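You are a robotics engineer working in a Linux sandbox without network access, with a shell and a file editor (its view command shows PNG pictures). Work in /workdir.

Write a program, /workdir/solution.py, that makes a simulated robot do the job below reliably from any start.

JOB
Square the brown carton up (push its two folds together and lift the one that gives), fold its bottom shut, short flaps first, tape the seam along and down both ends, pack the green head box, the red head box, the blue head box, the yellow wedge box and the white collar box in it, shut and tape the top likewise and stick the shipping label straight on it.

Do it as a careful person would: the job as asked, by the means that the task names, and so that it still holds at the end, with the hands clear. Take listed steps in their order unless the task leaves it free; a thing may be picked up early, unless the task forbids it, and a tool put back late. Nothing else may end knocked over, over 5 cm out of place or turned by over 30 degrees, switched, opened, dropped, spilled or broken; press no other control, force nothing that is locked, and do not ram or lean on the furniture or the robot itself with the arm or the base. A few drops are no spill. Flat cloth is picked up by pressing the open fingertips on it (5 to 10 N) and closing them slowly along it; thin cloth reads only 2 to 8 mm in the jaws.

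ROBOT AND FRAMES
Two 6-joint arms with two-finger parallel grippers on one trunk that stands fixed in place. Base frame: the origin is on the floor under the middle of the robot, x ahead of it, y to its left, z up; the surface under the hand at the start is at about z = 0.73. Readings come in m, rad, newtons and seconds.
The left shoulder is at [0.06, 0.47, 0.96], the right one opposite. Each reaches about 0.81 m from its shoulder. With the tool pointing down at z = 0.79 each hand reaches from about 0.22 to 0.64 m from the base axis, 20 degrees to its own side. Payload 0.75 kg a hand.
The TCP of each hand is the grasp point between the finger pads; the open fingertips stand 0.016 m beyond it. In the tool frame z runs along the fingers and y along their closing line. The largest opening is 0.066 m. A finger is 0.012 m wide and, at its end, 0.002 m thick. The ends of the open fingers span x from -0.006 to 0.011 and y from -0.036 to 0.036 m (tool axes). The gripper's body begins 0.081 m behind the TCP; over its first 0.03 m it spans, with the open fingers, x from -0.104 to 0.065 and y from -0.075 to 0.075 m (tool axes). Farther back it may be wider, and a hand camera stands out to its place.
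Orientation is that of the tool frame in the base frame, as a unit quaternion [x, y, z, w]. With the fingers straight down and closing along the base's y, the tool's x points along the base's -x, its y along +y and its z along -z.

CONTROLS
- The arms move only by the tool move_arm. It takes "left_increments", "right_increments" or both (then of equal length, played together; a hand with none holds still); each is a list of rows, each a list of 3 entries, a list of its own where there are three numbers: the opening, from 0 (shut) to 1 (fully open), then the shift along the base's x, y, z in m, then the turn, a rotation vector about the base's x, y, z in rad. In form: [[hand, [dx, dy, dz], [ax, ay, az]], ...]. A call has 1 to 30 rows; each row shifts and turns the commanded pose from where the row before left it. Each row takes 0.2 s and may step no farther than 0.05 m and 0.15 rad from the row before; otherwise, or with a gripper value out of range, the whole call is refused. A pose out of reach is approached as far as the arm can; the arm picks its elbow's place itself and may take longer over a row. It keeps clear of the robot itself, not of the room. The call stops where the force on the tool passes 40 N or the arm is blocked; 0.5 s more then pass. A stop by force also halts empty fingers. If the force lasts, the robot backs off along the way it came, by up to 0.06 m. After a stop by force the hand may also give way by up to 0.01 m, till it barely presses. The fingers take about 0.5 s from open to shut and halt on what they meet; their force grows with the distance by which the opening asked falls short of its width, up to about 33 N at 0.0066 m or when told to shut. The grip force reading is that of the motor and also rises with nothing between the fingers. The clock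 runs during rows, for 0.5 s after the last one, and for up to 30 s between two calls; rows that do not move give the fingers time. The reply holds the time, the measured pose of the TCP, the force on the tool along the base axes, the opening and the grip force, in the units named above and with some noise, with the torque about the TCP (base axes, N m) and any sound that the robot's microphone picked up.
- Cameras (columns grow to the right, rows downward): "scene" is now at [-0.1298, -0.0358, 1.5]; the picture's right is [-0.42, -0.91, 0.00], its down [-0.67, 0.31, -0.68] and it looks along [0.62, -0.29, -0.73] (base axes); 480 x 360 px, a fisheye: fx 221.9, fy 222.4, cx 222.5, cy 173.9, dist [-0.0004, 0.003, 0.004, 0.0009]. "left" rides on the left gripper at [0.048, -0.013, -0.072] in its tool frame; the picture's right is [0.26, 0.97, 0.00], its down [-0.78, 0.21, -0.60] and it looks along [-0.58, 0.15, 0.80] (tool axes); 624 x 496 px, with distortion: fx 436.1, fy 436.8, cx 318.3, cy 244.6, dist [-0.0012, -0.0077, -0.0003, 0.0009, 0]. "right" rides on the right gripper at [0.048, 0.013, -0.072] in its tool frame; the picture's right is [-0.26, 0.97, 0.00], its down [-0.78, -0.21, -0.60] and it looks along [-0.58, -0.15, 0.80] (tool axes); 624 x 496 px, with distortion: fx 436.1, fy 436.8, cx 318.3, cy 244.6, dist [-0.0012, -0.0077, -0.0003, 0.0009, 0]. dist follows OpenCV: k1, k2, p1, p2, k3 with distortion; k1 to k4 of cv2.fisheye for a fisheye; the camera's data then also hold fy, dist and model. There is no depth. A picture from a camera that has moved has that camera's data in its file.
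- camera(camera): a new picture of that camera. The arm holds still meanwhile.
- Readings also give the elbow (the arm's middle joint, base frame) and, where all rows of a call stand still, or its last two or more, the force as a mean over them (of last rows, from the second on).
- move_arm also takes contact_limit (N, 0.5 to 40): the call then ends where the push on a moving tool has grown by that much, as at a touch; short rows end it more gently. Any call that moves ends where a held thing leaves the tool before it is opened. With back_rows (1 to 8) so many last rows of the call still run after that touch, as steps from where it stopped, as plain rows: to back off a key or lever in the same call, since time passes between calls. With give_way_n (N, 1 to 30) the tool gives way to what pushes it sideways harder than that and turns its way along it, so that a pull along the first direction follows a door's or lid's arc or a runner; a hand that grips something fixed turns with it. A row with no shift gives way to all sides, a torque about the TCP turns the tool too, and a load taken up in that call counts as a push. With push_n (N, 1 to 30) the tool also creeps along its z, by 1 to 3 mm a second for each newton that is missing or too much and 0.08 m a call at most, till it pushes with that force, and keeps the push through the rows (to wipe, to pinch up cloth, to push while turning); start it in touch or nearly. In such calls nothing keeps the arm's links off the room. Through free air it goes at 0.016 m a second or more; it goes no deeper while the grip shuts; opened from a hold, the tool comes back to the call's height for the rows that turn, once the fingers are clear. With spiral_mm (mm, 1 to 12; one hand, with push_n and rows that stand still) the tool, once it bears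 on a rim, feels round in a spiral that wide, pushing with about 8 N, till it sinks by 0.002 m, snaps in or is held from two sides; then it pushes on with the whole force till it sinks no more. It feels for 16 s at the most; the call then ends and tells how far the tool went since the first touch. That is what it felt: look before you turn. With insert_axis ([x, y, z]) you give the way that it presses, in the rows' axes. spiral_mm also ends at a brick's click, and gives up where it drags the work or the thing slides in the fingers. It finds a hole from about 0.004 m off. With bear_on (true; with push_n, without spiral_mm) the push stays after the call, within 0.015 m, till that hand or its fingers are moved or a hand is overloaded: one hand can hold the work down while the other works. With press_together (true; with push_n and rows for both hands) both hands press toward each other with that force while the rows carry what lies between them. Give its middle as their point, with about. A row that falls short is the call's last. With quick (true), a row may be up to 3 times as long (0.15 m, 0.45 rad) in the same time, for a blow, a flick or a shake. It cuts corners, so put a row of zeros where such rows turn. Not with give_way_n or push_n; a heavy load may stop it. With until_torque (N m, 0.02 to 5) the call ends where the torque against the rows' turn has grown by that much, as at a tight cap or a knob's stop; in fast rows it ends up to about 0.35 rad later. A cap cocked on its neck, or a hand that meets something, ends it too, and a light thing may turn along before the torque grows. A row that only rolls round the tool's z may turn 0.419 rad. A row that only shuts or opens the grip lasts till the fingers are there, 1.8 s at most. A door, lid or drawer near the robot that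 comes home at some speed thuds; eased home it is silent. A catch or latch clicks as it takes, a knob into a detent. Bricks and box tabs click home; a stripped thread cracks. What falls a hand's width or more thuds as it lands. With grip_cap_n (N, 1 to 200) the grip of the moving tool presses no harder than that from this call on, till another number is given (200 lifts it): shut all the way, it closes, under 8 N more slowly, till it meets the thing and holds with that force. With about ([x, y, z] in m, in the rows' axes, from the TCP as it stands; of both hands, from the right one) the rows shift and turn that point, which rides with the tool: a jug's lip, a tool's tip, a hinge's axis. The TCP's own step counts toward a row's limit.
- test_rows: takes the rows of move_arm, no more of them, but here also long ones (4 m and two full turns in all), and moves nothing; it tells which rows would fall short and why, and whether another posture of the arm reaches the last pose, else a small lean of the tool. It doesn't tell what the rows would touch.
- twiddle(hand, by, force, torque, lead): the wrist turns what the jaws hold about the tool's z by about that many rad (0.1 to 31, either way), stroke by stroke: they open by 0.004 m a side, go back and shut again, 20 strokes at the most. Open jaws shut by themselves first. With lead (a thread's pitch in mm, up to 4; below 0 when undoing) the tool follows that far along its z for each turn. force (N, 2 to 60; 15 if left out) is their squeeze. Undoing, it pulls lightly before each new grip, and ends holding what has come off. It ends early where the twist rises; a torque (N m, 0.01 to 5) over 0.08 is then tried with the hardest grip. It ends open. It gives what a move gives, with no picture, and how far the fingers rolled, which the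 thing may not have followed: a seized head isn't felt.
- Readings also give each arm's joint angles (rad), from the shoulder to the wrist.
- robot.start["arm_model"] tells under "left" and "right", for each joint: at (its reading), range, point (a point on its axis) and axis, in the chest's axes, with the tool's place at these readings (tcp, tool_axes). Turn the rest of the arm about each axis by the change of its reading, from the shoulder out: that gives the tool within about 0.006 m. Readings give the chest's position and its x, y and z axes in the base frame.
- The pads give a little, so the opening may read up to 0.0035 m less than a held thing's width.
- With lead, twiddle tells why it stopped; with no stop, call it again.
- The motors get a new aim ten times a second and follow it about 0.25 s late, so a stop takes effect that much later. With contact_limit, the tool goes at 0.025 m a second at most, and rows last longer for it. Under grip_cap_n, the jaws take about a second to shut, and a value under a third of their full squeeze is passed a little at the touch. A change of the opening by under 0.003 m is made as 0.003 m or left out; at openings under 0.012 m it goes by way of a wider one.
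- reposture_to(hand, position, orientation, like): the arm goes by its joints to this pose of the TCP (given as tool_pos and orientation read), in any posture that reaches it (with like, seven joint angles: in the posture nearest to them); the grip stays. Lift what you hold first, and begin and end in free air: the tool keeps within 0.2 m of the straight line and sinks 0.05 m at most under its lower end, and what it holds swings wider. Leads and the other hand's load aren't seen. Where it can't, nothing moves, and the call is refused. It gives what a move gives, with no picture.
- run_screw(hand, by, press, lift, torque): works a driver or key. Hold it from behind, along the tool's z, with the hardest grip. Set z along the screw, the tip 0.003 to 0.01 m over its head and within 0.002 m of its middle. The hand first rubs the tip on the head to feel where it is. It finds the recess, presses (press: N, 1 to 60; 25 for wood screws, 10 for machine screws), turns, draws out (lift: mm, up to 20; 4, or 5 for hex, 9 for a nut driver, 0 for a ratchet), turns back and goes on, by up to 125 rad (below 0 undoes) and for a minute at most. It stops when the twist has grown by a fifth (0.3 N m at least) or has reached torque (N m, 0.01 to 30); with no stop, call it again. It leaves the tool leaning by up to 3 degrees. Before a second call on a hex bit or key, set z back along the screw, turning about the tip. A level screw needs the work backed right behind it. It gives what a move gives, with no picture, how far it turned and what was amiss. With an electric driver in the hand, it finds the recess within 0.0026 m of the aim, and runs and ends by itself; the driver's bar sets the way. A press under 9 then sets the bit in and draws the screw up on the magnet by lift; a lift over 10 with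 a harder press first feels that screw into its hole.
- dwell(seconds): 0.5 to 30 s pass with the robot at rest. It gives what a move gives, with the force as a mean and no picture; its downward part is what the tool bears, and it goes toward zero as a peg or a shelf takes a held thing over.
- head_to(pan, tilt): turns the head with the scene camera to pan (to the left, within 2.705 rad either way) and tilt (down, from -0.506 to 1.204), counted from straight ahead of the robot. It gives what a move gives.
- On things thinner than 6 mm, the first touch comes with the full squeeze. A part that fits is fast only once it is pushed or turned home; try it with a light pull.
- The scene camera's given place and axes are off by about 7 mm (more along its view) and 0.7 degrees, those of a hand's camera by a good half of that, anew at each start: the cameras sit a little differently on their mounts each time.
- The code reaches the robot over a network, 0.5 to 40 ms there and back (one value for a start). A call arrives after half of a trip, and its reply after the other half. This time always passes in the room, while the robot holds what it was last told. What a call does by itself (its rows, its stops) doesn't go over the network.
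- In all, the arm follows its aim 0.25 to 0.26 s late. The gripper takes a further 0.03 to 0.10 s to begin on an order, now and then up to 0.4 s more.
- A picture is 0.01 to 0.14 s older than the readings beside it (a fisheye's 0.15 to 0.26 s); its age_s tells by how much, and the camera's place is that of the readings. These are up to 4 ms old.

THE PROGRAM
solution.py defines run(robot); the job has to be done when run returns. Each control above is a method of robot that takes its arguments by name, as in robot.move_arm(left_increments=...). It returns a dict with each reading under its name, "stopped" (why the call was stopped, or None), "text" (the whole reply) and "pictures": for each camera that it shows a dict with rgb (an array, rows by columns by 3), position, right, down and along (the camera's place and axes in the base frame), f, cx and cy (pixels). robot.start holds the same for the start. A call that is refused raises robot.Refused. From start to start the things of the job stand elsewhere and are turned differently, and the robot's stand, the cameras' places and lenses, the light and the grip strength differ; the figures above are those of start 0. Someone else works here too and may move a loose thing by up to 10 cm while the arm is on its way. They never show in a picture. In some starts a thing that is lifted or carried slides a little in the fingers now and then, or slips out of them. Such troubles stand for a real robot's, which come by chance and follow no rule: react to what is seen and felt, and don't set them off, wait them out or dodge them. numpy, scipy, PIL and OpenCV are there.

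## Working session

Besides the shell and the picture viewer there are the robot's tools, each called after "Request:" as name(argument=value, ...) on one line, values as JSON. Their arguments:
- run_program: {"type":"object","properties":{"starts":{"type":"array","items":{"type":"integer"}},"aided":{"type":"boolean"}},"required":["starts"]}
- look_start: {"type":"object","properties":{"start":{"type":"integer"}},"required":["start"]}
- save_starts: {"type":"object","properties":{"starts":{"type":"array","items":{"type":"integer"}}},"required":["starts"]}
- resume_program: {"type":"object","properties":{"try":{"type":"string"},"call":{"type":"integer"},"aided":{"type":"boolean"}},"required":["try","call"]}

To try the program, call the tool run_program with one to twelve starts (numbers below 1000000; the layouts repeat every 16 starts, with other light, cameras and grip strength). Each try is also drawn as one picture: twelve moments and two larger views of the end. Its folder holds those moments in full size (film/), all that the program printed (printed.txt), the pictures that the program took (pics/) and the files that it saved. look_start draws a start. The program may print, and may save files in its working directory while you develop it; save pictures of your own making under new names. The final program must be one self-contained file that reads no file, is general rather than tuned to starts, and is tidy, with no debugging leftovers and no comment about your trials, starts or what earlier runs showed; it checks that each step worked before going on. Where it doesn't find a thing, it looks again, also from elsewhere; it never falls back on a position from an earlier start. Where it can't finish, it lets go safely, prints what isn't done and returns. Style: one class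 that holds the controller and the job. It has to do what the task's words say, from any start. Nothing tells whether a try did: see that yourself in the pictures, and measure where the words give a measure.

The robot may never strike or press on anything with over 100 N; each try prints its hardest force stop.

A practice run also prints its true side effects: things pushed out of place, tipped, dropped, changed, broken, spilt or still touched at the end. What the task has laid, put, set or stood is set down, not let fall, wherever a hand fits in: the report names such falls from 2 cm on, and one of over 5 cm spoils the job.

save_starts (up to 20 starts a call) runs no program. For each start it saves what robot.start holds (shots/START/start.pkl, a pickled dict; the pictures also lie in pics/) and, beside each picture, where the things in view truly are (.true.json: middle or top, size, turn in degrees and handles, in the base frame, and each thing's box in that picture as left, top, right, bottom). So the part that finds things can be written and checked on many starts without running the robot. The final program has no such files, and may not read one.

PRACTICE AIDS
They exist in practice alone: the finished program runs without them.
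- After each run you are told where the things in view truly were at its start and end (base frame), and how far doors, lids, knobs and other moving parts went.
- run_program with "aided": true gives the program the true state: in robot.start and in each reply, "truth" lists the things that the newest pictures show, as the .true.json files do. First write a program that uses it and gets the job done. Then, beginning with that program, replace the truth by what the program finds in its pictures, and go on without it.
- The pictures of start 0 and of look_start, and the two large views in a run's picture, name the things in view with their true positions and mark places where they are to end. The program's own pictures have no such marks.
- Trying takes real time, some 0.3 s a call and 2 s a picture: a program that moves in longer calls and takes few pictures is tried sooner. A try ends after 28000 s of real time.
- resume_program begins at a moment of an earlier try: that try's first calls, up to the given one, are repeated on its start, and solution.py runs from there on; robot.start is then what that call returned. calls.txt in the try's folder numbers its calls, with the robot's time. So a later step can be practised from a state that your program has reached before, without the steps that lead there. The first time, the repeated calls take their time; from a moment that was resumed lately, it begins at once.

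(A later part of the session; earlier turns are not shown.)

```bash
cd /workdir; cat src/50_see.py src/00_head.py
```

```text
    # Seeing.

    def look(self, camera):
        picture = self.robot.camera(camera=camera)['pictures'][camera]
        zoom = 2 if camera == 'scene' else 1
        view = {'camera': camera, 'model': picture['model'], 'dist': picture['dist'],
                'rgb': cv2.resize(picture['rgb'].astype(np.float32), None, fx=zoom, fy=zoom),
                'focal': np.array([picture['f'], picture['fy']]) * zoom,
                'middle': (np.array([picture['cx'], picture['cy']]) + .5) * zoom - .5,
                'read': pose(picture['position'], np.column_stack([picture[k] for k in ('right', 'down', 'along')]))}
        if camera != 'scene':
            q = self.joints(camera)
            view['read'] = inverse(forward(camera, q)) @ view['read']
            view['joints'] = q + self.error(camera, q) - self.offsets[camera]
        view['pose'] = camera_pose(view, self.offsets.get(camera), self.mounts[camera])
        if camera in self.mats:
            self.classify(view)
        return view

    def classify(self, view):
        """Adds the colours to a view, and the pixels in which the robot itself may be in the way."""
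        camera = view['camera']
        view['colours'] = colour_maps(view, self.mats[camera])
        blind = np.zeros(view['rgb'].shape[:2], np.uint8)
        for hand in HANDS:
            points, radii = arm_balls(hand, self.joints(hand) + self.offsets[hand], hand_balls(self.width(hand)))
            depths = (points - view['pose'][:3, 3]) @ view['pose'][:3, 2]
            for pixel, depth, radius in zip(project(view, view['pose'], points), depths, radii):
                if hand != camera and depth > .05 and np.abs(pixel).max() < 3000:
                    cv2.circle(blind, pixel.astype(int).tolist(), int(view['focal'][0] * (radius + .015) / depth), 1, -1)
        dark, plain = (np.uint8(view['colours'][name] > .5) for name in ('dark', 'plain'))
        if camera == 'scene':
            blind |= cv2.dilate(paint(view, contours(view, view['pose'], [PLINTH], .1)), disc(6))
            blind &= cv2.dilate(cv2.morphologyEx(dark | plain, cv2.MORPH_OPEN, disc(2)), disc(3))
        else:
            blind = cv2.dilate(cv2.morphologyEx(dark, cv2.MORPH_OPEN, disc(6)), disc(2))
        view['blind'] = blind.astype(np.float32)

    def peer(self, hand, point, distance=.25):
        """Takes a hand's camera to where it looks at a point as steeply as it can; returns that view."""
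        toward = bearing(point - SHOULDER[hand])
        poses = [eye_at(hand, point, distance, aim(toward + turn, tilt)) for tilt in (-5, 10, 25) for turn in (0, 30, -30)]
        self.grip[hand] = 1.
        self.go(hand, max(poses, key=lambda frame: min(self.ease(hand, [frame], self.obstacles(), JAW), .15)))
        return self.look(hand)

    def carton_pose(self, place, corner):
        """The carton's middle; its x runs along the long walls to the left."""
        if self.lying:
            return lying_pose(place, corner)
        return flat(place, TABLE + HEIGHT / 2 + (FLAP if self.lower[0] < 45 else .002))

    def rim(self):
        return shifted(self.carton_pose(self.places['carton'], self.corner), UP * HEIGHT / 2)

    def layers(self, name, place):
        """How a thing looks that lies at a place."""
        if name == 'carton':
            parts = carton_parts(self.corner, self.upper, self.lower)
            return [('brown', placed(self.carton_pose(place, self.corner), parts))]
        if name == 'gun':
            return gun_layers(flat(place, TABLE + GUN_HEIGHT))
        return feeder_layers(place) if name == 'label' else box_layers(name, place)

    def outline(self, name, place):
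        frame = flat(place)
        parts = [part for _, parts in self.layers(name, place) for part in placed(inverse(frame), parts)]
        return bounds(frame, parts + [GUN_HEAD] * (name == 'gun'))

    def obstacles(self, *ignored):
        return FURNITURE + [self.outline(name, place) for name, place in self.places.items() if name not in ignored]

    def without_lookalikes(self, view, name):
        confusing = name == 'white' and 'label' in self.places
        return hidden(view, self.layers('label', self.places['label'])[1][1]) if confusing else view

    def spot(self, view, name):
        """Seeks a thing all over the table in one view; returns its place or None."""
        colour, height, inner, outer, middle, headings = SIGNS[name]
        view = self.without_lookalikes(view, name)

        def model(place):
            return self.layers(name, place)

        found = []
        for blob in blobs(view, colour, TABLE + height, inner, outer, 5):
            trials = [np.r_[blob - rz(h)[:2, :2] @ middle, h] for h in headings]
            place = search([view], model, max(trials, key=lambda p: match(view, model(p))), (inner / 2, inner / 2, 15), 3)
            place = fit([view], model, place, (.01, .01, 10))[0]
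            found.append((match(view, model(place)), place))
        score, place = max(found, key=lambda item: item[0], default=(0, None))
        return place if score > .5 else None

    def refind(self, view, name, within=.15):
        """Corrects a thing's place by one view; tells whether the thing was seen."""
        def model(place):
            return self.layers(name, place)

        view = self.without_lookalikes(view, name)
        place = search([view], model, self.places[name], (.012, .012, 9), 3)
        place = fit([view], model, place, (.01, .01, 10))[0]
        score = match(view, model(place))
        other = self.spot(view, name) if score < .9 else None
        if other is not None and np.hypot(*(other - place)[:2]) < within and match(view, model(other)) > score + .03:
            place, score = other, match(view, model(other))
        if score > .55:
            self.places[name] = place
        return score > .55

    def seek(self, name):
        """Looks for a thing with the head, then with each hand, till it is found."""
        for hand, point in [(None, None), ('scene', None), *LOOKOUTS]:
            if hand == 'scene':
                self.park()
            elif hand:
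                self.grip[hand] = 1.
                self.go(hand, eye_at(hand, [*point, TABLE], .4, aim(0)))
            view = self.look(hand or 'scene')
            if name in self.places:
                if self.refind(view, name, within=1):
                    return
            elif (place := self.spot(view, name)) is not None:
                self.places[name] = place
                return
        raise RuntimeError(f'the {TITLES[name]} is not to be seen')

    def see_carton(self, doubt=.015, corner=2., flaps=0., views=None):
        """Measures the carton's place, corner and upper long flaps, given how far each may be from what is expected."""
        def model(x):
            return [('brown', placed(self.carton_pose(x[:3], x[3]), carton_parts(x[3], x[4:], self.lower)))]

        views = views or [self.look('scene')]
        if self.packed:
            others = [CONTENTS] if self.seat is None else placed(self.seat, [slab((.15, .11, .002), UP * HEIGHT / 2)])
            views = [hidden(view, placed(self.carton_pose(self.places['carton'], self.corner), others)) for view in views]
        if self.lower[0] > 45:  # the taped bottom keeps it square
            self.corner, corner = 90., 0.
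        spread = np.r_[doubt, doubt, min(doubt * 400, 25), corner, flaps, 0, flaps, 0]
        x = search(views, model, np.r_[self.places['carton'], self.corner, self.upper], spread, 3)
        x = np.where(spread, fit(views, model, x, spread + 1e-3)[0], x)
        self.places['carton'], self.corner, self.upper = x[:3], x[3], x[4:]
        return match(views[0], model(x))

    def check_carton(self, failure):
        """Measures the standing carton where it should be, and if it is not there, all round."""
        if self.see_carton() < .8:
            self.inspect_carton(failure)

    def inspect_carton(self, failure):
        """Finds the standing carton and how its long flaps stand, with the head and from its left end."""
        if self.see_carton() < .8:
            self.park()
            any(self.see_carton(doubt, corner=6) > .75 for doubt in (.06, .015, .14, .015))
        self.grip['left'] = 1.
        ends = [eye_at('left', self.rim()[:3, 3], .33, self.rim()[:3, :3] @ aim(180 + turn, 28)) for turn in (0, -20, 20, -45, 45)]
        self.go('left', max(ends, key=lambda frame: min(self.ease('left', [frame], self.obstacles(), JAW), .1)))
        views, loose = [self.look('scene'), self.look('left')], not self.taped.any()
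        for doubt, flaps in (.05, 45), (.02, 30):
            self.see_carton(doubt, flaps=flaps * loose, views=views)
        if loose:
            self.upper[[0, 2]] = [SPRUNG_BACK if angle > 38 else angle for angle in self.upper[[0, 2]]]
        require(self.see_carton(.008, views=views) > .75, failure)

    def calibrate(self, views):
        """Fits the joints' offsets, the cameras' mounts and the things' places to the views, all at once."""
        names = [name for name in ('carton', *BOXES) if name in self.places]
        cameras = [*HANDS, 'scene']
        mount = [.004] * 3 + [.007] * 3
        spread = np.r_[np.tile(np.radians([1, 1, 1, 3, 2, 3]), 2), mount, mount, [.007] * 3 + [.012] * 3,
                       np.tile([.0008] * 3 + [.003] * 3, len(views)), np.tile([.03, .03, 15], len(names))]
        start = np.r_[np.zeros(30 + 6 * len(views)), np.concatenate([self.places[name] for name in names])]

        def places(x):
            return dict(zip(names, x[-3 * len(names):].reshape(-1, 3)))

        def model(x):
            return [layer for name, place in places(x).items() for layer in self.layers(name, place)]

        def poses(x):
            rows = x[:30 + 6 * len(views)].reshape(-1, 6)
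            return [nudged(camera_pose(view, rows[cameras.index(view['camera'])], rows[2 + cameras.index(view['camera'])]),
                           own * (view['camera'] != 'scene')) for view, own in zip(views, rows[5:])]

        x, _, counts = fit(views, model, start, spread, (70, 50, 30, 18, 10, 6, 4, 3), poses)
        self.offsets = dict(zip(HANDS, x[:12].reshape(2, 6)))
        self.mounts = dict(zip(cameras, x[12:30].reshape(3, 6)))
        self.places.update(places(x))
        for view, camera in zip(views, poses(x)):
            view['pose'] = camera
        for hand in HANDS:
            self.goal[hand] = self.tool(hand)
        return counts
"""Squares, tapes, packs and labels a carton with two arms.

Poses are 4 x 4 matrices in the base frame. Lengths are in metres, forces in newtons, joint angles in
radians and all other angles in degrees.
"""
import math
from functools import partial
from itertools import product, takewhile

import cv2
import numpy as np
from scipy.ndimage import map_coordinates
from scipy.spatial.transform import Rotation

X, Y, UP = np.eye(3)
HANDS = ('left', 'right')
OTHER = {'left': 'right', 'right': 'left'}
SIDE = {'left': 1, 'right': -1}

# The arms.
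SHOULDER = {hand: np.array([.06, .47 * SIDE[hand], .96]) for hand in HANDS}
UPPER_ARM, FOREARM, TOOL, ELBOW_BEND = .3059, .3, .1997, .1957
LIMITS = np.array([[-3.054, 3.054], [-1.815, 1.2217], [.035, 3.106],
                   [-3.054, 3.054], [-1.8326, 2.199], [-3.054, 3.054]])
SERVO_GIVE = 1 / np.array([75., 260., 150., 38., 95., 40.])  # rad per N m, seen by the motors
LINK_GIVE = np.array([0, .0002, .0005, .006, .005, 0])  # rad per N m, unseen by the motors
DROOP = np.array([0, .0027, .0028, .01, .01, 0])  # rad per N m of the arm's own weight
STICTION = np.array([.003, .003, .002, .003, .003, .004])  # rad
LOADED_STICTION = np.array([0, .0009, .0015, 0, 0, 0])  # rad per N m of the arm's own weight
STRIDE = np.array([1, 1, .8, .45, .45, .3])  # how much of the arm each joint swings
JAW = .066
TIP = np.array([.0035, 0, .017])
LENS = {hand: (np.array([.048, -.013 * SIDE[hand], -.072]), np.array([-.58, .15 * SIDE[hand], .8]))
        for hand in HANDS}
FINGER_BALLS = np.array([[.0035, .002, .011, .006], [.002, .006, -.005, .01],
                         [0, .011, -.025, .015], [-.003, .016, -.05, .02]])
PALM_BALLS = np.array(
    [[x, y, -.095, .022] for x in (-.02, .01) for y in (-.055, -.028, 0, .028, .055)]
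    + [[-.085, 0, -.108, .034], [-.05, 0, -.12, .025], [.05, .013, -.08, .018], [.05, -.013, -.08, .018],
       [0, 0, -.135, .04], [0, 0, -.17, .04], [0, 0, -.2, .045]])

# The things.
TABLE = .73
LENGTH, WIDTH, HEIGHT, FLAP, BOARD = .22, .15, .096, .076, .0035
SPRUNG_BACK = 53  # where a long flap stays once it has been creased
BOXES = {'green': (.092, .03, .03), 'red': (.098, .033, .033), 'blue': (.104, .035, .035),
         'yellow': (.07, .04, .03), 'white': (.08, .045, .028)}
BOX_WEIGHTS = {'green': 3., 'red': 4., 'blue': 5., 'yellow': 1., 'white': 1.}
LABEL, FEEDER = (.114, .076), (.118, .12, .075)
GUN_HEIGHT = .029  # of its handle's middle as it lies; the gun's x runs from there to its nose
ROLLER = np.array([.231, -.0326, 0])
ROLL = np.array([.1285, .0265, 0])
```

```bash
cd /workdir; cat src/60_boxes.py src/85_pack.py
```

```text
    # Finding everything.

    def parked(self, hand):
        return np.linalg.norm(difference(self.goal[hand], PARKED[hand])) < .02

    def park(self, *hands):
        for hand in hands or HANDS:
            if not self.parked(hand):
                self.go(hand, PARKED[hand])

    def survey(self):
        """Finds the things, and learns from them how the arms and the cameras truly stand."""
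        self.park()
        self.reply = self.robot.head_to(**HEAD)
        taken = [(self.look('scene'), self.reply)]
        for hand, (middle, directions) in SURVEY.items():
            for direction in directions:
                self.go(hand, eye_at(hand, [*middle, TABLE], .36, aim(*direction)))
                taken.append((self.look(hand), self.reply))
            self.park(hand)
        views, latest = [view for view, _ in taken], self.reply
        for camera in (*HANDS, 'scene'):
            self.mats[camera] = mat_colour([view for view in views if view['camera'] == camera])
        for view, self.reply in taken:
            self.classify(view)
        self.reply = latest
        for name in ('carton', *BOXES):
            place = next((place for view in views if (place := self.spot(view, name)) is not None), None)
            if place is not None:
                self.places[name] = place
        require('carton' in self.places, 'the carton is not to be seen')
        require(np.median(self.calibrate(views)) > 60, 'the cameras do not agree on where the things are')
        self.headroom = .04
        view = self.look('scene')
        for name in TITLES:
            if name in self.places and self.refind(view, name):
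                continue
            self.places[name] = self.spot(view, name)
            if self.places[name] is None:
                del self.places[name]
                self.seek(name)

    # The small boxes. A grip is the tool's pose in the axes of a box, from the middle of its underside.

    @staticmethod
    def approach(hand, place, grip, lean=0):
        """The poses from which a hand looks at a box, comes down on it and grips it."""
        grasp = flat(place) @ pose(UP * (.015 + .0003 * abs(lean)), rx(lean)) @ pose(-UP * .015) @ grip
        return [eye_at(hand, apply(flat(place), UP * .015), .2, grasp[:3, :3]), shifted(grasp, UP * .045), grasp]

    def grips(self, name, place, obstacles, shapes, least=0.):
        """The ways to take a box by its long sides, the best first; a shape is a hand, tilt, lean, shift and height."""
        found = []
        for toward, (hand, tilt, lean, shift, height) in product((0, 180), shapes):
            grip = turned(rz(toward)) @ pose((shift, 0, height), aim(0, tilt))
            ease = self.ease(hand, self.approach(hand, place, grip, lean), obstacles, BOXES[name][1] + .022)
            if ease > least:
                flaws = abs(tilt - PACKING_TILT) / 500 + abs(lean) / 70 + abs(shift) * 4 + .15 * (hand == 'right')
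                found.append((flaws - min(ease, .2), hand, grip, lean))
        return [way[1:] for way in sorted(found, key=lambda way: way[0])]

    def packing_grips(self, name, place, least=0.):
        shapes = [(hand, PACKING_TILT, 0, s * (LANES[name][0] - HAND_LANE), GRIP_HEIGHTS[name]) for hand, s in SIDE.items()]
        return self.grips(name, place, [*self.obstacles(name, 'carton'), OPEN_CARTON], shapes, least)

    def pick(self, name, choose):
        """Takes a box up from the table by the first of the ways that choose(place) gives; returns the hand or None."""
        length, width, height = BOXES[name]
        for _ in range(6):
            expected = self.places[name]
            way = next(iter(choose(expected)), None)
            if way is None:
                return None
            hand, grip, lean = way
            self.park(OTHER[hand])
            self.grip[hand] = 1.
            self.go(hand, self.approach(hand, expected, grip, lean)[0])
            if not self.refind(self.look(hand), name):
                self.seek(name)
                continue
            place = self.places[name]
            place[2] = expected[2] + wrap(place[2] - expected[2], 180)
            if np.linalg.norm(place[:2] - expected[:2]) > .015 or abs(place[2] - expected[2]) > 12:
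                continue
            _, above, grasp = self.approach(hand, place, grip, lean)
            self.grip[hand] = min((width + .024) / JAW, 1.)
            self.glide({hand: above})
            self.settle(hand, tries=2)
            if not self.move({hand: grasp}, speed=.08):
                self.settle(hand, tries=3)
                self.jaws(hand, 0)
                if abs(self.width(hand) - width) < .006:
                    self.held[hand] = name, grip, self.places.pop(name)
                    self.weight[hand] = (apply(inverse(grip), UP * height / 2), BOX_WEIGHTS[name])
                    self.load[hand] = np.array([[*apply(inverse(grip), (x, 0, height / 2)), .025]
                                                for x in (.015 - length / 2, 0, length / 2 - .015)])
                    self.glide({hand: shifted(grasp, UP * .055)}, speed=.1)
                    return hand
                self.jaws(hand, width + .024)
            self.glide({hand: above})
        raise RuntimeError(f'the {TITLES[name]} could not be picked up')

    def let_go(self, hand, opening):
        self.held[hand], self.weight[hand], self.load[hand] = None, (TIP, 0.), np.zeros((0, 4))
        self.jaws(hand, opening)

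    def in_the_way(self, name):
        length, width, _ = BOXES[name]
        edge = [(x * length, y * width, 0) for x in (-.5, 0, .5) for y in (-.5, .5)]
        return distances(apply(flat(self.places[name]), edge), WORK_AREA).min() < 0

    def free_places(self, name, place):
        """The places where a box would be clear of everything, the nearest first."""
        length, width, _ = BOXES[name]
        spares = np.mgrid[.23:.6:.025, -.49:.49:.025, -180:180:30].reshape(3, -1).T
        along = np.column_stack([np.cos(np.radians(spares[:, 2])), np.sin(np.radians(spares[:, 2])), 0 * spares[:, 2]])
        spines = [spares * [1, 1, 0] + UP * (TABLE + .005) + along * (length - width) * k for k in (-.5, 0, .5)]
        spares = spares[np.all([(distances(points, self.obstacles(name)) > .055) & (distances(points, WORK_AREA) > .035)
                                for points in spines], axis=0)]
        return spares[np.argsort(np.hypot(*(spares - place)[:, :2].T) + np.abs(wrap(spares[:, 2] - place[2])) / 3000)]

    def spare_place(self, name, spares, hand, grip):
        """The first of the places where a hand can set a box down so that it can be packed from there."""
        others = self.obstacles(name)
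        for spare in spares[np.linalg.norm(spares[:, :2] - SHOULDER[hand][:2], axis=1) < .7]:
            if (self.ease(hand, self.approach(hand, spare, grip), others, BOXES[name][1] + .022) > .1
                    and self.packing_grips(name, spare, .1)):
                return spare
        return None

    def ways_aside(self, name, place):
        spares = self.free_places(name, place)
        shapes = product(HANDS, (20, 0, 30, 40, 50, -15, -30), (0, -10, 10, -20, 20), (0, -.018), [.026])
        ways = self.grips(name, place, self.obstacles(name, self.lying and 'carton'), shapes)[:20]
        return (way for way in ways if self.spare_place(name, spares, *way[:2]) is not None)

    def review(self):
        """Looks whether the boxes still lie where they did."""
        view = self.look('scene')
        for name in BOXES:
            if name in self.places:
                self.refind(view, name)

    def set_down(self, hand):
        """Sets the box in a hand on a free place, or else back where it came from."""
        name, grip, place = self.held[hand]
        self.review()
        spare = self.spare_place(name, self.free_places(name, place), hand, grip)
        spare = place if spare is None else spare
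        down = flat(spare) @ grip
        self.go(hand, shifted(down, UP * .055), room=.012)
        self.glide({hand: shifted(down, UP * .012)}, speed=.1)
        self.settle(hand, within=.004, tries=1)
        self.glide({hand: shifted(down, -UP * .002)}, speed=.04)
        self.let_go(hand, BOXES[name][1] + .024)
        self.places[name] = spare
        self.glide({hand: shifted(down, UP * .06)})

    def set_aside(self, name):
        """Moves a box to a better place; tells whether there was a way to."""
        hand = self.pick(name, lambda place: self.ways_aside(name, place))
        if hand:
            self.set_down(hand)
        return bool(hand)

    def free_up(self, name):
        """Moves a box to a better place, or else the nearest box that can be moved."""
        lying = [other for other in BOXES if other in self.places]
        lying.sort(key=lambda other: np.linalg.norm((self.places[other] - self.places[name])[:2]))
        return any(self.set_aside(other) for other in lying[:3])

    def clear_work_area(self):
        for _ in range(4):
            for name in sorted(BOXES, key=lambda name: -self.places[name][1]):
                if self.in_the_way(name):
                    self.free_up(name)
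            self.park()
            self.review()
            if not any(map(self.in_the_way, BOXES)):
                return
        raise RuntimeError('the work area could not be cleared')

    # Packing.

    def stowing(self, hand, name):
        """The poses by which a hand takes a box down into the carton."""
        _, lane, lean, under = LANES[name]
        rim, side = self.rim(), np.sign(lean)
        edge = side * BOXES[name][1] / 2
        end = (rim @ pose((HAND_LANE, lane - edge, under + .005 - HEIGHT), rx(lean))
               @ pose((0, edge, GRIP_HEIGHTS[name]), aim(90 + 90 * SIDE[hand], PACKING_TILT)))

        def over(height, tilt):
            return shifted(end, UP * (TABLE + height - end[2, 3]) - rim[:3, 1] * side * .015) @ turned(ry(-tilt))

        return [over(.205, 12), over(.13, 4), over(.08 + under, 0), shifted(end, UP * .012), end]

    def see_packed(self, hand, name):
        """Tells whether a box lies in the carton."""
        def model(place):
            return box_layers(name, place, TABLE + .007 + under)

        left, lane, _, under = LANES[name]
        middle = apply(self.rim(), (left, lane, under + .035 - HEIGHT))
        self.grip[hand] = 1.
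        self.go(hand, eye_at(hand, middle, .29, self.rim()[:3, :3] @ aim(90 + 90 * SIDE[hand], -5)), room=.015)
        view, place = self.look(hand), np.r_[middle[:2], self.places['carton'][2]]
        place = search([view], model, place, (.025, .025, 20))
        print('#packed', name, round(match(view, model(place)), 2), (apply(inverse(self.rim()), [*place[:2], 0])[:2] * 1000).round())
        return match(view, model(place)) > .35

    def pack(self, name):
        if name in self.packed:
            return
        for attempt in range(4):
            hand = self.pick(name, lambda place: self.packing_grips(name, place))
            if hand:
                break
            require(attempt < 3 and self.free_up(name), f'the {TITLES[name]} cannot be reached')
        above, *entry, end = self.stowing(hand, name)
        self.go(hand, above, room=.015)
        self.settle(hand, within=.003, tries=2)
        self.glide({hand: entry}, speed=.1)
        self.settle(hand, tries=2)
        REP('low')
        self.glide({hand: shifted(end, -UP * .002)}, speed=.04)
        self.let_go(hand, BOXES[name][1] + .008)
        REP('open')
        self.glide({hand: [shifted(end, UP * .04), entry[0], above]}, speed=.1)
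        require(self.see_packed(hand, name), f'the {TITLES[name]} is not to be seen in the carton')
        self.packed.append(name)
```

```bash
cd /workdir; cat src/70_square.py src/90_label.py; sed -n 150,268p src/30_vis.py
```

```text
    # Squaring the carton.

    @staticmethod
    def dragging(hand, point, start, end):
        """The path of a fingertip that stays on one point of the flat carton."""
        path = []
        for share in np.linspace(0, 1, 5):
            spot = apply(flat(start + share * (end - start)), point)
            reach = (spot - SHOULDER[hand])[:2]
            tilt = np.interp(np.linalg.norm(reach), (.3, .55), (-10, 11))
            path.append(tip_at(spot, aim(bearing(reach), tilt, bearing(reach))))
        return path

    def drag(self, points, start, end):
        paths = {hand: self.dragging(hand, point, start, end) for hand, point in points.items()}
        for hand in paths:
            self.grip[hand] = 0.
            self.go(hand, shifted(paths[hand][0], UP * .06), room=.02)
        self.glide({hand: path[0] for hand, path in paths.items()}, speed=.06)
        if not self.move({hand: self.goal[hand] for hand in paths}, wait=8, push_n=11):
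            self.move({hand: path[1:] for hand, path in paths.items()}, speed=.04, push_n=11)
        REP('dragged')
        self.glide({hand: shifted(self.goal[hand], UP * .07) for hand in paths}, speed=.1)
        self.places['carton'] = end

    def pulls(self, start):
        """Pulls of the right hand on the flat carton's left end, each with its cost and where the carton trails to."""
        ring = [(x, y, .005) for x in np.linspace(-.26, .11, 14) for y in (-.124, .124)]
        ring += [(x, y, .005) for x in (-.26, .11) for y in np.linspace(-.1, .1, 8)]
        others = self.obstacles('carton')
        for side, way, length in product((-.1, 0, .1), range(45, 181, 15), (.04, .08, .12)):
            point, step = np.array([.09, side, .011]), rz(way) @ X * length
            heading = start[2] + 1300 * abs(side) * np.cross(rz(start[2]) @ unit(point + X * .075), step)[2]
            end = np.r_[(apply(flat(start), point) + step - rz(heading) @ point)[:2], heading]
            swept = np.vstack([apply(flat(start + share * (end - start)), ring) for share in (.25, .5, .75, 1)])
            room = min(distances(swept, others[1:]).min(), swept[:, 0].min() - .135, .015)
            if self.ease('right', self.dragging('right', point, start, end), others) > 0:
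                yield np.linalg.norm((end - SQUARING) * (1, 1, .004)) - 10 * room, point, end

    def lay_out_carton(self):
        """Drags the flat carton to where both hands can square it."""
        for _ in range(8):
            self.seek('carton')
            place = self.places['carton']
            place[2] = 90 + wrap(place[2] - 90)
            if np.linalg.norm((place - SQUARING) / (.012, .015, 4)) < 1.2:
                return
            points = [point for point in ((.09, side, .011) for side in (.06, .03, 0, -.03))
                      if self.ease('left', self.dragging('left', point, place, SQUARING)) > 0]
            if points:
                self.drag({'left': points[0], 'right': (-.12, 0, .015)}, place, SQUARING)
            else:
                pulls = sorted(self.pulls(place), key=lambda pull: pull[0])
                require(pulls, 'the flat carton cannot be reached')
                _, point, end = pulls[0]
                self.drag({'right': point}, place, end)
                self.park('right')
        raise RuntimeError('the flat carton could not be laid out')

    def backstop(self, tilt, out=0., lift=0.):
        """The left fingertip on the table before the left fold."""
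        return flat(self.places['carton']) @ tip_at((LENGTH / 2 + .004 + out, 0, lift), aim(180, tilt, -90))

    def set_backstop(self, tilt):
        """Presses the left fingertip on the table a little before the fold; returns the table's height as felt."""
        self.grip['left'] = 0.
        self.go('left', self.backstop(tilt, .018, .06))
        self.glide({'left': self.backstop(tilt, .009, .014)}, speed=.1)
        floor = -self.touch('left', self.backstop(tilt, .009)) - .003
        self.glide({'left': self.backstop(tilt, .009, floor)}, speed=.04, push={'left': -UP * 5})
        return floor

    def push_folds(self):
        """Pushes the flat carton's folds together, nearly as hard as the arms allow, and lifts the right one as it gives."""
        base, scale = flat(self.places['carton']), 1.

        def finger(corner, lift, out=0.):
            point = (-LENGTH / 2 - WIDTH * cos(corner) - .004 - out, 0, WIDTH * (sin(corner) - sin(2)) + lift)
            return base @ tip_at(point, aim(0, np.interp(corner, (10, 32), (17, 25)), 90))

        floor = self.set_backstop(31)
        self.grip['right'] = 0.
        self.go('right', finger(2, .06, .012))
        self.glide({'right': finger(2, .014, .01)}, speed=.1)
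        level = .004 - self.touch('right', finger(2, 0, .01))
        self.glide({'right': finger(2, level, .01)})
        self.settle('right', within=.0015, tries=2)
        REP('ready')
        for corner, force in PUSHES:
            # The left tip yields a little, or it would ride up over the fold.
            pushes = {'left': -base[:3, 0] * max(force * scale - 8, 0) - UP * 4, 'right': base[:3, 0] * force * scale}
            if self.move({'left': self.backstop(31 if corner < 48 else 48, .006, floor),
                          'right': finger(corner, level - .00008 * corner)}, speed=.04, turn=.3, push=pushes):
                break
            if corner == 2:
                felt = max(np.linalg.norm(self.reply[hand + '_wrist_force']) for hand in HANDS)
                scale = np.clip(scale * (34 - 1.3 * (26 - force)) / felt, .8, 1.3) if force > 10 else 1.
            REP(f'{corner} {force} {scale:.2f}')
        else:
            self.glide({'right': [finger(corner, level) for corner in (70, 55, 40)]}, speed=.06)
        self.glide({'left': [self.backstop(48, .02, .01), self.backstop(48, .06, .07)],
                    'right': [shifted(self.goal['right'], step - base[:3, 0] * .05) for step in (0, UP * .08)]}, speed=.08)
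        self.corner = 30.

    def overbend(self):
        """Bends the half-open carton well past square, so that it springs back to square."""
        base = flat(self.places['carton'])
        along = base[:3, 0]

        def fork(corner, lift=0., out=0.):
            """One finger behind the right fold, and the other's tip on the upper wall."""
            x = JAW - out - LENGTH / 2 - WIDTH * cos(corner) - BOARD * sin(corner)
            return base @ tip_at((x, 0, 2 * BOARD + WIDTH * sin(corner) + lift), aim(0, 13, 90), TIP + Y * JAW / 2)

        floor = self.set_backstop(48)
        self.grip['right'], self.contact['right'] = 1., TIP - Y * JAW / 2 - UP * .01
        self.go('right', fork(self.corner, .05, .02))
        self.glide({'right': fork(self.corner, .003, .018)}, speed=.08)
        self.settle('right', within=.003, tries=1)
        self.places['carton'][:2] += along[:2] * .009  # it slides up to the left fingertip
        base = flat(self.places['carton'])
        for corner in np.linspace(self.corner, 95, 5):
            self.glide({'left': self.backstop(48, -.004, floor), 'right': fork(corner, .002)},
                       speed=.05, push={'left': -UP * 5, 'right': along * 8})
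            REP(round(corner))
        self.glide({'right': fork(97)}, speed=.04, push={'right': along * 4 - UP * 10})
        self.glide({'left': [self.backstop(48, .05, .01), self.backstop(48, .12, .1)]})
        REP('left gone')
        self.move({'right': [fork(corner) for corner in range(100, 136, 5)]}, speed=.05,
                  push={'right': along * 3 - UP * 8})
        REP('135')
        self.move({'right': fork(137)}, push={'right': along * 9 - UP * 21}, wait=5)
        REP('max')
        self.glide({'right': [fork(corner, .002) for corner in range(135, 89, -5)] + [fork(90, .05, .01)]}, speed=.06)
        self.contact['right'], self.corner = TIP, 84.
        self.glide({'right': fork(90, .07, .14)})

    def square(self):
        for _ in range(6):
            if self.corner < 12:
                self.corner = 2.
                self.lay_out_carton()
                MARK('laid')
                self.push_folds()
            else:
                self.overbend()
            self.see_carton(doubt=.008, corner=30)
            MARK('opened')
            if abs(self.corner - 90) < 12:
                return
        raise RuntimeError('the carton could not be squared')

    # The label. Its x leads away from the loose end, which is pinched with the jaws one above the other.

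    @staticmethod
    def pinches(label, yaw, roll, stops):
        """Tool poses for a label's pose; a stop tells how far back and up the pinch is, and how it is pitched."""
        return [label @ tip_at((-.04 - back, -.015 * sin(yaw), up), ry(pitch / cos(yaw)) @ aim(yaw, 90, roll))
                for back, up, pitch in stops]

    def label_ways(self, place, carton):
        """Ways to take the label and to lay it on a flap of the carton, the least oblique first."""
        top, standing = flat(carton, self.rim()[2, 3]), [self.outline('carton', carton)]
        others = self.obstacles('carton', 'label')
        for yaw, hand, pitch, roll in product((0, 10, -10, 20, -20, 30, -30, 40, -40), HANDS[::-1], (14, 20), (90, -90)):
            taking = self.pinches(flat(place, TABLE + FEEDER[2]), yaw, roll, [(*stop, pitch) for stop in PEELING])
            if self.ease(hand, taking, others + standing, .03, room=.006) > .03:
                for turn, side in product((0, 180), (-1, 1)):
                    seat = pose(Y * side * .034, rz(turn))
                    laying = self.pinches(top @ seat, yaw, roll, LAYING)
                    if self.ease(hand, laying, others + [self.outline('label', place)], .01, room=.006) > .03:
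                        yield hand, yaw, roll, taking, seat

    def make_way_for_label(self):
        """Pushes the carton aside if it keeps both hands from the label; returns a way to take that."""
        for _ in range(3):
            carton = self.places['carton']
            trials = [np.r_[apply(flat(carton), -X * shift)[:2], carton[2]] for shift in (0, .09, .12, .14)]
            ends = [apply(flat(trial), [(-LENGTH / 2, y, .03) for y in np.linspace(-WIDTH / 2, WIDTH / 2, 5)]) for trial in trials]
            ways = [next(self.label_ways(self.places['label'], trial), None)
                    if trial is trials[0] or distances(end, self.obstacles('carton')).min() > .015 else None
                    for trial, end in zip(trials, ends)]
            require(any(ways), 'the label cannot be reached')
            best = min(range(4), key=lambda k: abs(ways[k][1]) + 25 * (k > 0) if ways[k] else 999)
            if best == 0:
                return ways[0]
            self.nudge(trials[best])
        raise RuntimeError('the carton could not be pushed out of the way')

    def see_label(self, seat):
        """How well the label is seen on the carton, and its shift and turn from its seat."""
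        def model(x):
            return [('paper', placed(self.rim() @ seat @ flat(x, .002), [slab((*LABEL, .0002))]))]

        view = self.look('scene')
        x = search([view], model, np.zeros(3), (.02, .02, 15), 3)
        x = fit([view], model, x, (.01, .01, 10))[0]
        print('#label', round(match(view, model(x)), 2), (x * (1000, 1000, 1)).round(1))
        return match(view, model(x)), x

    def take_label(self):
        """Peels the label off the feeder and holds it over the carton; returns the hand."""
        for _ in range(4):
            self.park()
            self.seek('label')
            hand = self.make_way_for_label()[0]
            self.park(OTHER[hand])
            self.refind(self.peer(hand, apply(flat(self.places['label']), (-.02, 0, FEEDER[2])), .22), 'label')
            ways = self.label_ways(self.places['label'], self.places['carton'])
            way = next((way for way in ways if way[0] == hand), None)
            if way is None:
                continue
            _, yaw, roll, (before, pinch, *peeling), seat = way
            print('#way', hand, yaw, roll, seat[1, 3], seat[0, 0])
            self.grip[hand] = .5
            self.go(hand, before, room=.012)
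            self.settle(hand)
            self.glide({hand: pinch}, speed=.05)
            self.settle(hand, tries=2)
            self.jaws(hand, 0)
            if not self.move({hand: peeling}, speed=.04):
                self.held[hand] = 'label', yaw, roll, seat
                label = inverse(self.pinches(pose(), yaw, roll, [(0, 0, 0)])[0])
                self.load[hand] = np.array([[*apply(label, (x, y, -.006 - .2 * (x + .02))), .028]
                                            for x in (-.02, .03) for y in (-.02, .02)])
                self.go(hand, self.pinches(self.rim() @ seat, yaw, roll, LAYING)[0], room=.015)
                if match(self.look('scene'), self.layers('label', self.places['label'])[:1]) < .35:
                    return hand
            self.let_go(hand, JAW)
        raise RuntimeError('the label could not be taken')

    def lay_label(self):
        """Lays the label on a top flap, and again if it is seen to lie askew."""
        hand = next((hand for hand in HANDS if self.held[hand]), None) or self.take_label()
        _, yaw, roll, seat = self.held[hand]
        aimed = self.rim() @ seat
        for attempt in range(3):
            above, *down, out = self.pinches(aimed, yaw, roll, LAYING)
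            self.glide({hand: above})
            self.settle(hand, within=.003, tries=2)
            self.glide({hand: down}, speed=.04)
            REP('laid')
            score, off = self.see_label(seat)
            if score < .5 or attempt == 2 or np.linalg.norm(off / (.02, .008, 3)) < 1:
                break
            self.glide({hand: down[::-1] + [above]}, speed=.04)
            aimed = aimed @ inverse(flat(off, 0))
        self.glide({hand: shifted(down[-1], -UP * .007)}, speed=.03)
        self.let_go(hand, .008)
        self.seat = seat
        self.glide({hand: [shifted(blend(down[-1], out, .6), -UP * .007), out, shifted(out, UP * .06)]}, speed=.04)

    def stick_label(self):
        if self.seat is None:
            self.lay_label()
        MARK('label laid')
        score, off = self.see_label(self.seat)
        require(score > .5, 'the label does not lie on the carton')
        label, hand = self.rim() @ self.seat @ flat(off, 0), 'right'

        def fingers(x, up=.001):
            return tip_at(apply(label, (x, 0, up)), aim(self.places['carton'][2], 10))

        self.park('left')
        self.grip[hand] = .04 / JAW
        for end in (.05, -.05):
            self.go(hand, fingers(0, .02))
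            self.settle(hand, within=.003, tries=1)
            self.touch(hand, fingers(0), doubt=.012)
            self.glide({hand: self.goal[hand]}, push_n=7, wait=4)
            REP('pressed')
            self.glide({hand: shifted(self.goal[hand], label[:3, 0] * end)}, speed=.025, push_n=7, wait=2)
            REP('smoothed')
            self.lift_off(hand)
        self.park()
        self.see_carton(doubt=.006)
        score, off = self.see_label(self.seat)
        require(score > .5 and abs(off[2]) < 8, 'the label does not lie straight on the carton')
        run = np.vstack([np.roll(polygon, -1, 0) - polygon for polygon, *_ in outlines])
        pixel, normal = pixel + run / 2, run[:, ::-1] * [1, -1] / (np.linalg.norm(run, axis=1)[:, None] + 1e-9)
        keep = np.nonzero((sample(mask, pixel - 3 * normal) > .9) & (sample(mask, pixel + 3 * normal) < .1))[0]
        line = pixel[keep, None] + normal[keep, None] * along[:, None]
        level, clear = sample(view['colours'][colour], line), sample(1 - view['blind'], line) > .9
        windows = [np.lib.stride_tricks.sliding_window_view(v, 9, axis=1) for v in (level, clear)]
        drop = windows[0] @ np.array([1, 1, 1, 1, 0, -1, -1, -1, -1]) / 4 * windows[1].all(2)
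        best = (drop * (1 - .3 * np.abs(along[4:-4]) / reach)).argmax(1)
        sure = drop[np.arange(len(keep)), best] > .45
        keep, best = keep[sure], best[sure]
        line = pixel[keep, None] + normal[keep, None] * (along[best + 4, None] + np.arange(-3, 4))[..., None]
        rgb = np.dstack([sample(view['rgb'][..., c], line) for c in range(3)])
        contrast = rgb[:, :1] - rgb[:, -1:]
        filled = np.clip(((rgb - rgb[:, -1:]) * contrast).sum(2) / ((contrast ** 2).sum(2) + 1), 0, 1).sum(1)
        found.append((a[keep] + base, b[keep] + base, share[keep],
                      line[:, 3] + normal[keep] * (filled - 3.5)[:, None], normal[keep]))
    return [np.concatenate(column) for column in zip(*found)]


def fit(views, model, start, spread, reaches=(12, 7, 4, 3), cameras=None):
    """Fits the outlines of model(x) to the edges in the views; cameras(x) gives their poses if these are sought too.

    Returns the parameters, their uncertainty and the number of edge points that agree in each view.
    """
    def poses(x):
        return cameras(x) if cameras else [view['pose'] for view in views]

    def misses(x):
        corners = np.vstack([part for _, parts in model(x) for part in parts])
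        return [((project(view, camera, corners[a] + share[:, None] * (corners[b] - corners[a])) - pixel) * normal).sum(1)
                for view, camera, (a, b, share, pixel, normal) in zip(views, poses(x), edges)]

    x, spread = np.array(start, float), np.array(spread, float)
    for reach in reaches:
        edges = [find_edges(view, camera, model(x), reach) for view, camera in zip(views, poses(x))]
        miss = np.concatenate(misses(x))
        slope = np.column_stack([(np.concatenate(misses(x + step * 1e-3)) - miss) * 1e3 for step in np.diag(spread)])
        scale, step = max(reach / 3, 1.), np.zeros(len(x))
        for _ in range(6):
            weight = 1 / (1 + ((miss + slope @ step) / scale) ** 2) ** 2 / (2 * scale) ** 2
            certainty = slope.T @ (slope * weight[:, None]) + np.eye(len(x))
            step = -np.linalg.solve(certainty, slope.T @ (weight * miss) + (x - start) / spread)
        x += step * spread
    return x, np.sqrt(np.diag(np.linalg.inv(certainty))) * spread, [int((np.abs(m) < 1.5).sum()) for m in misses(x)]


def blobs(view, colour, height, inner, outer, count):
    """Places on the table where a disc is most of that colour and a ring round it least."""
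    grid = table_grid(.004, height)
    pixels = project(view, view['pose'], grid.reshape(-1, 3))
    top = sample(view['colours'][colour] * (1 - view['blind']), pixels).reshape(grid.shape[:2])
    radius = np.hypot(*np.mgrid[-outer - .016:outer + .018:.004, -outer - .016:outer + .018:.004])
    core, ring = radius < inner, np.abs(radius - outer - .008) < .008
    score = cv2.filter2D(top, -1, core / core.sum() - ring / ring.sum())
    for _ in range(count):
        best = np.unravel_index(score.argmax(), score.shape)
        if score[best] < .2:
            return
        yield grid[best][:2]
        score[np.linalg.norm(grid - grid[best], axis=2) < outer] = 0


def camera_pose(view, offsets, mount):
    frame = view['read']
    if 'joints' in view:
        frame = forward(view['camera'], view['joints'] + offsets) @ frame
    return nudged(frame, mount)


def require(condition, failure):
    if not condition:
        raise RuntimeError(failure)


PLINTH = slab((.27, 1.3, .1), (.04, 0, .78))
BODY = [region((-1, -.6, 0), (.175, .6, .83)), region((-1, -.2, 0), (-.03, .2, 1.7))]
BODY_ROOM = .012  # the robot refuses to be sent closer to its own body
FURNITURE = [*BODY, bounds(pose((.63, -.42, TABLE), ry(17)), [slab((.2, .58, .28), (.1, 0, .14))])]  # with the leaflet
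GUN_HEAD = slab((.07, .07, .058), (.213, -.015, GUN_HEIGHT))
# By what a thing is first told: a colour, its height, the radii of a disc within it and of one round it, the
# disc's middle in the thing's axes, and the headings to try.
SIGNS = {'carton': ('brown', .008, .11, .22, (-.075, 0), range(45, 136, 9)),
         'gun': ('red', .055, .03, .042, ROLL[:2], range(-180, 180, 10)),
         'label': ('paper', FEEDER[2], .03, .07, (0, 0), range(-80, 81, 10)),
         **{name: (name, .016, .02, .06, (0, 0), range(0, 180, 12)) for name in BOXES}}
TITLES = {'carton': 'carton', 'gun': 'tape gun', 'label': 'label', **{name: name + ' box' for name in BOXES}}

# Where the work is done.
HEAD = {'pan': -.4, 'tilt': 1.}
PARKED = {'left': pose((.3, .55, 1.05), aim(0)), 'right': pose((.22, -.7, 1.05), aim(-50))}
SURVEY = {'right': ((.37, -.2), [(-30, 15, 60), (60, 45, -150), (90, 45, 120), (-60, 45, -150), (-180, 30, 90)]),
          'left': ((.38, .03), [(-180, 15, -60), (-120, 45, -120), (30, 45, 150), (-30, 30, -90), (-90, 45, 150)])}
LOOKOUTS = [('left', (.45, .25)), ('left', (.45, 0)), ('right', (.5, -.25)), ('right', (.5, -.55))]
WORK_AREA = [region((.1, -.46, 0), (x, y, 1)) for x, y in ((.335, .19), (.385, .15), (.43, .115), (.475, .04))]
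SQUARING, FOLDING = np.array([[.335, -.145, 92], [.33, -.075, 98]])
TAPING, PACKING = np.array([[.297, -.23, 103], [.297, -.075, 92]])
OPEN_CARTON = bounds(flat(PACKING), [slab((LENGTH, .28, .16), UP * .08)])
GUN_GRIP, GUN_SWING = pose((.054, 0, -.003), aim(0, 10)), 28
GUN_HELD = inverse(pose((.049, 0, -.005), aim(0, 37.5)))  # swung in the fingers till it rests on the hand's camera
GUN_BALLS = np.array([[x, 0, 0, .016] for x in (-.055, -.03, 0, .03, .06)]
                     + [[*(ROLL + rz(a) @ (.03, 0, z)), .027] for a in range(0, 360, 60) for z in (-.008, .008)]
                     + [[.2, -.02, z, .022] for z in (-.015, .015)] + [[*ROLLER[:2], z, .014] for z in (-.018, 0, .018)])
GUN_REST = np.array([.33, -.65, 0])
# Where the left fingertips hold the carton down for the tape, and the directions from which they may do so.
ON_BOTH_FLAPS = .07, 0, [(180, 45), (180, 50), (180, 40)]
ON_FAR_FLAP = .09, -.05, [(136, 68, 0), (139, 65, 0), (142, 66, -15), (145, 62, -40)]
BRACING = (-3, 20, 45, 90), (0, 5.5, 6, 0)  # a flap's angle, and the force that then keeps the empty carton in place
PACKING_TILT = 20
GRIP_HEIGHTS = {'green': .022, 'red': .022, 'blue': .031, 'yellow': .022, 'white': .022}
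# Where each box goes: how far to the left and from the seam, how it leans as it is let down, and how high it lies.
LANES = {'green': (.018, .052, 20, 0), 'red': (.018, -.0505, -20, 0), 'blue': (.018, 0, 0, 0),
         'yellow': (.025, .047, 17, .028), 'white': (.025, -.044, -15, .031)}
HAND_LANE = .01  # how far to the left the fingers go down
CONTENTS = slab((.14, .135, .07), (.018, 0, -.008))
PEELING = ((.045, .002), (0, -.002), (.002, .01), (.009, .025), (.021, .045), (.04, .065), (.05, .095))
LAYING = ((-.024, .1, 18), (-.022, .06, 18), (-.009, .035, 20), (-.001, .012, 24), (.06, .012, 25))
# The flat carton's corner as it opens, and the force on its folds.
PUSHES = ((2, 8), (2, 16), (2, 22), (2.5, 26), (3.5, 26), (6, 26), (10, 22), (15, 18), (22, 15), (32, 12), (45, 10),
          (50, 9), (65, 8), (85, 7))
```

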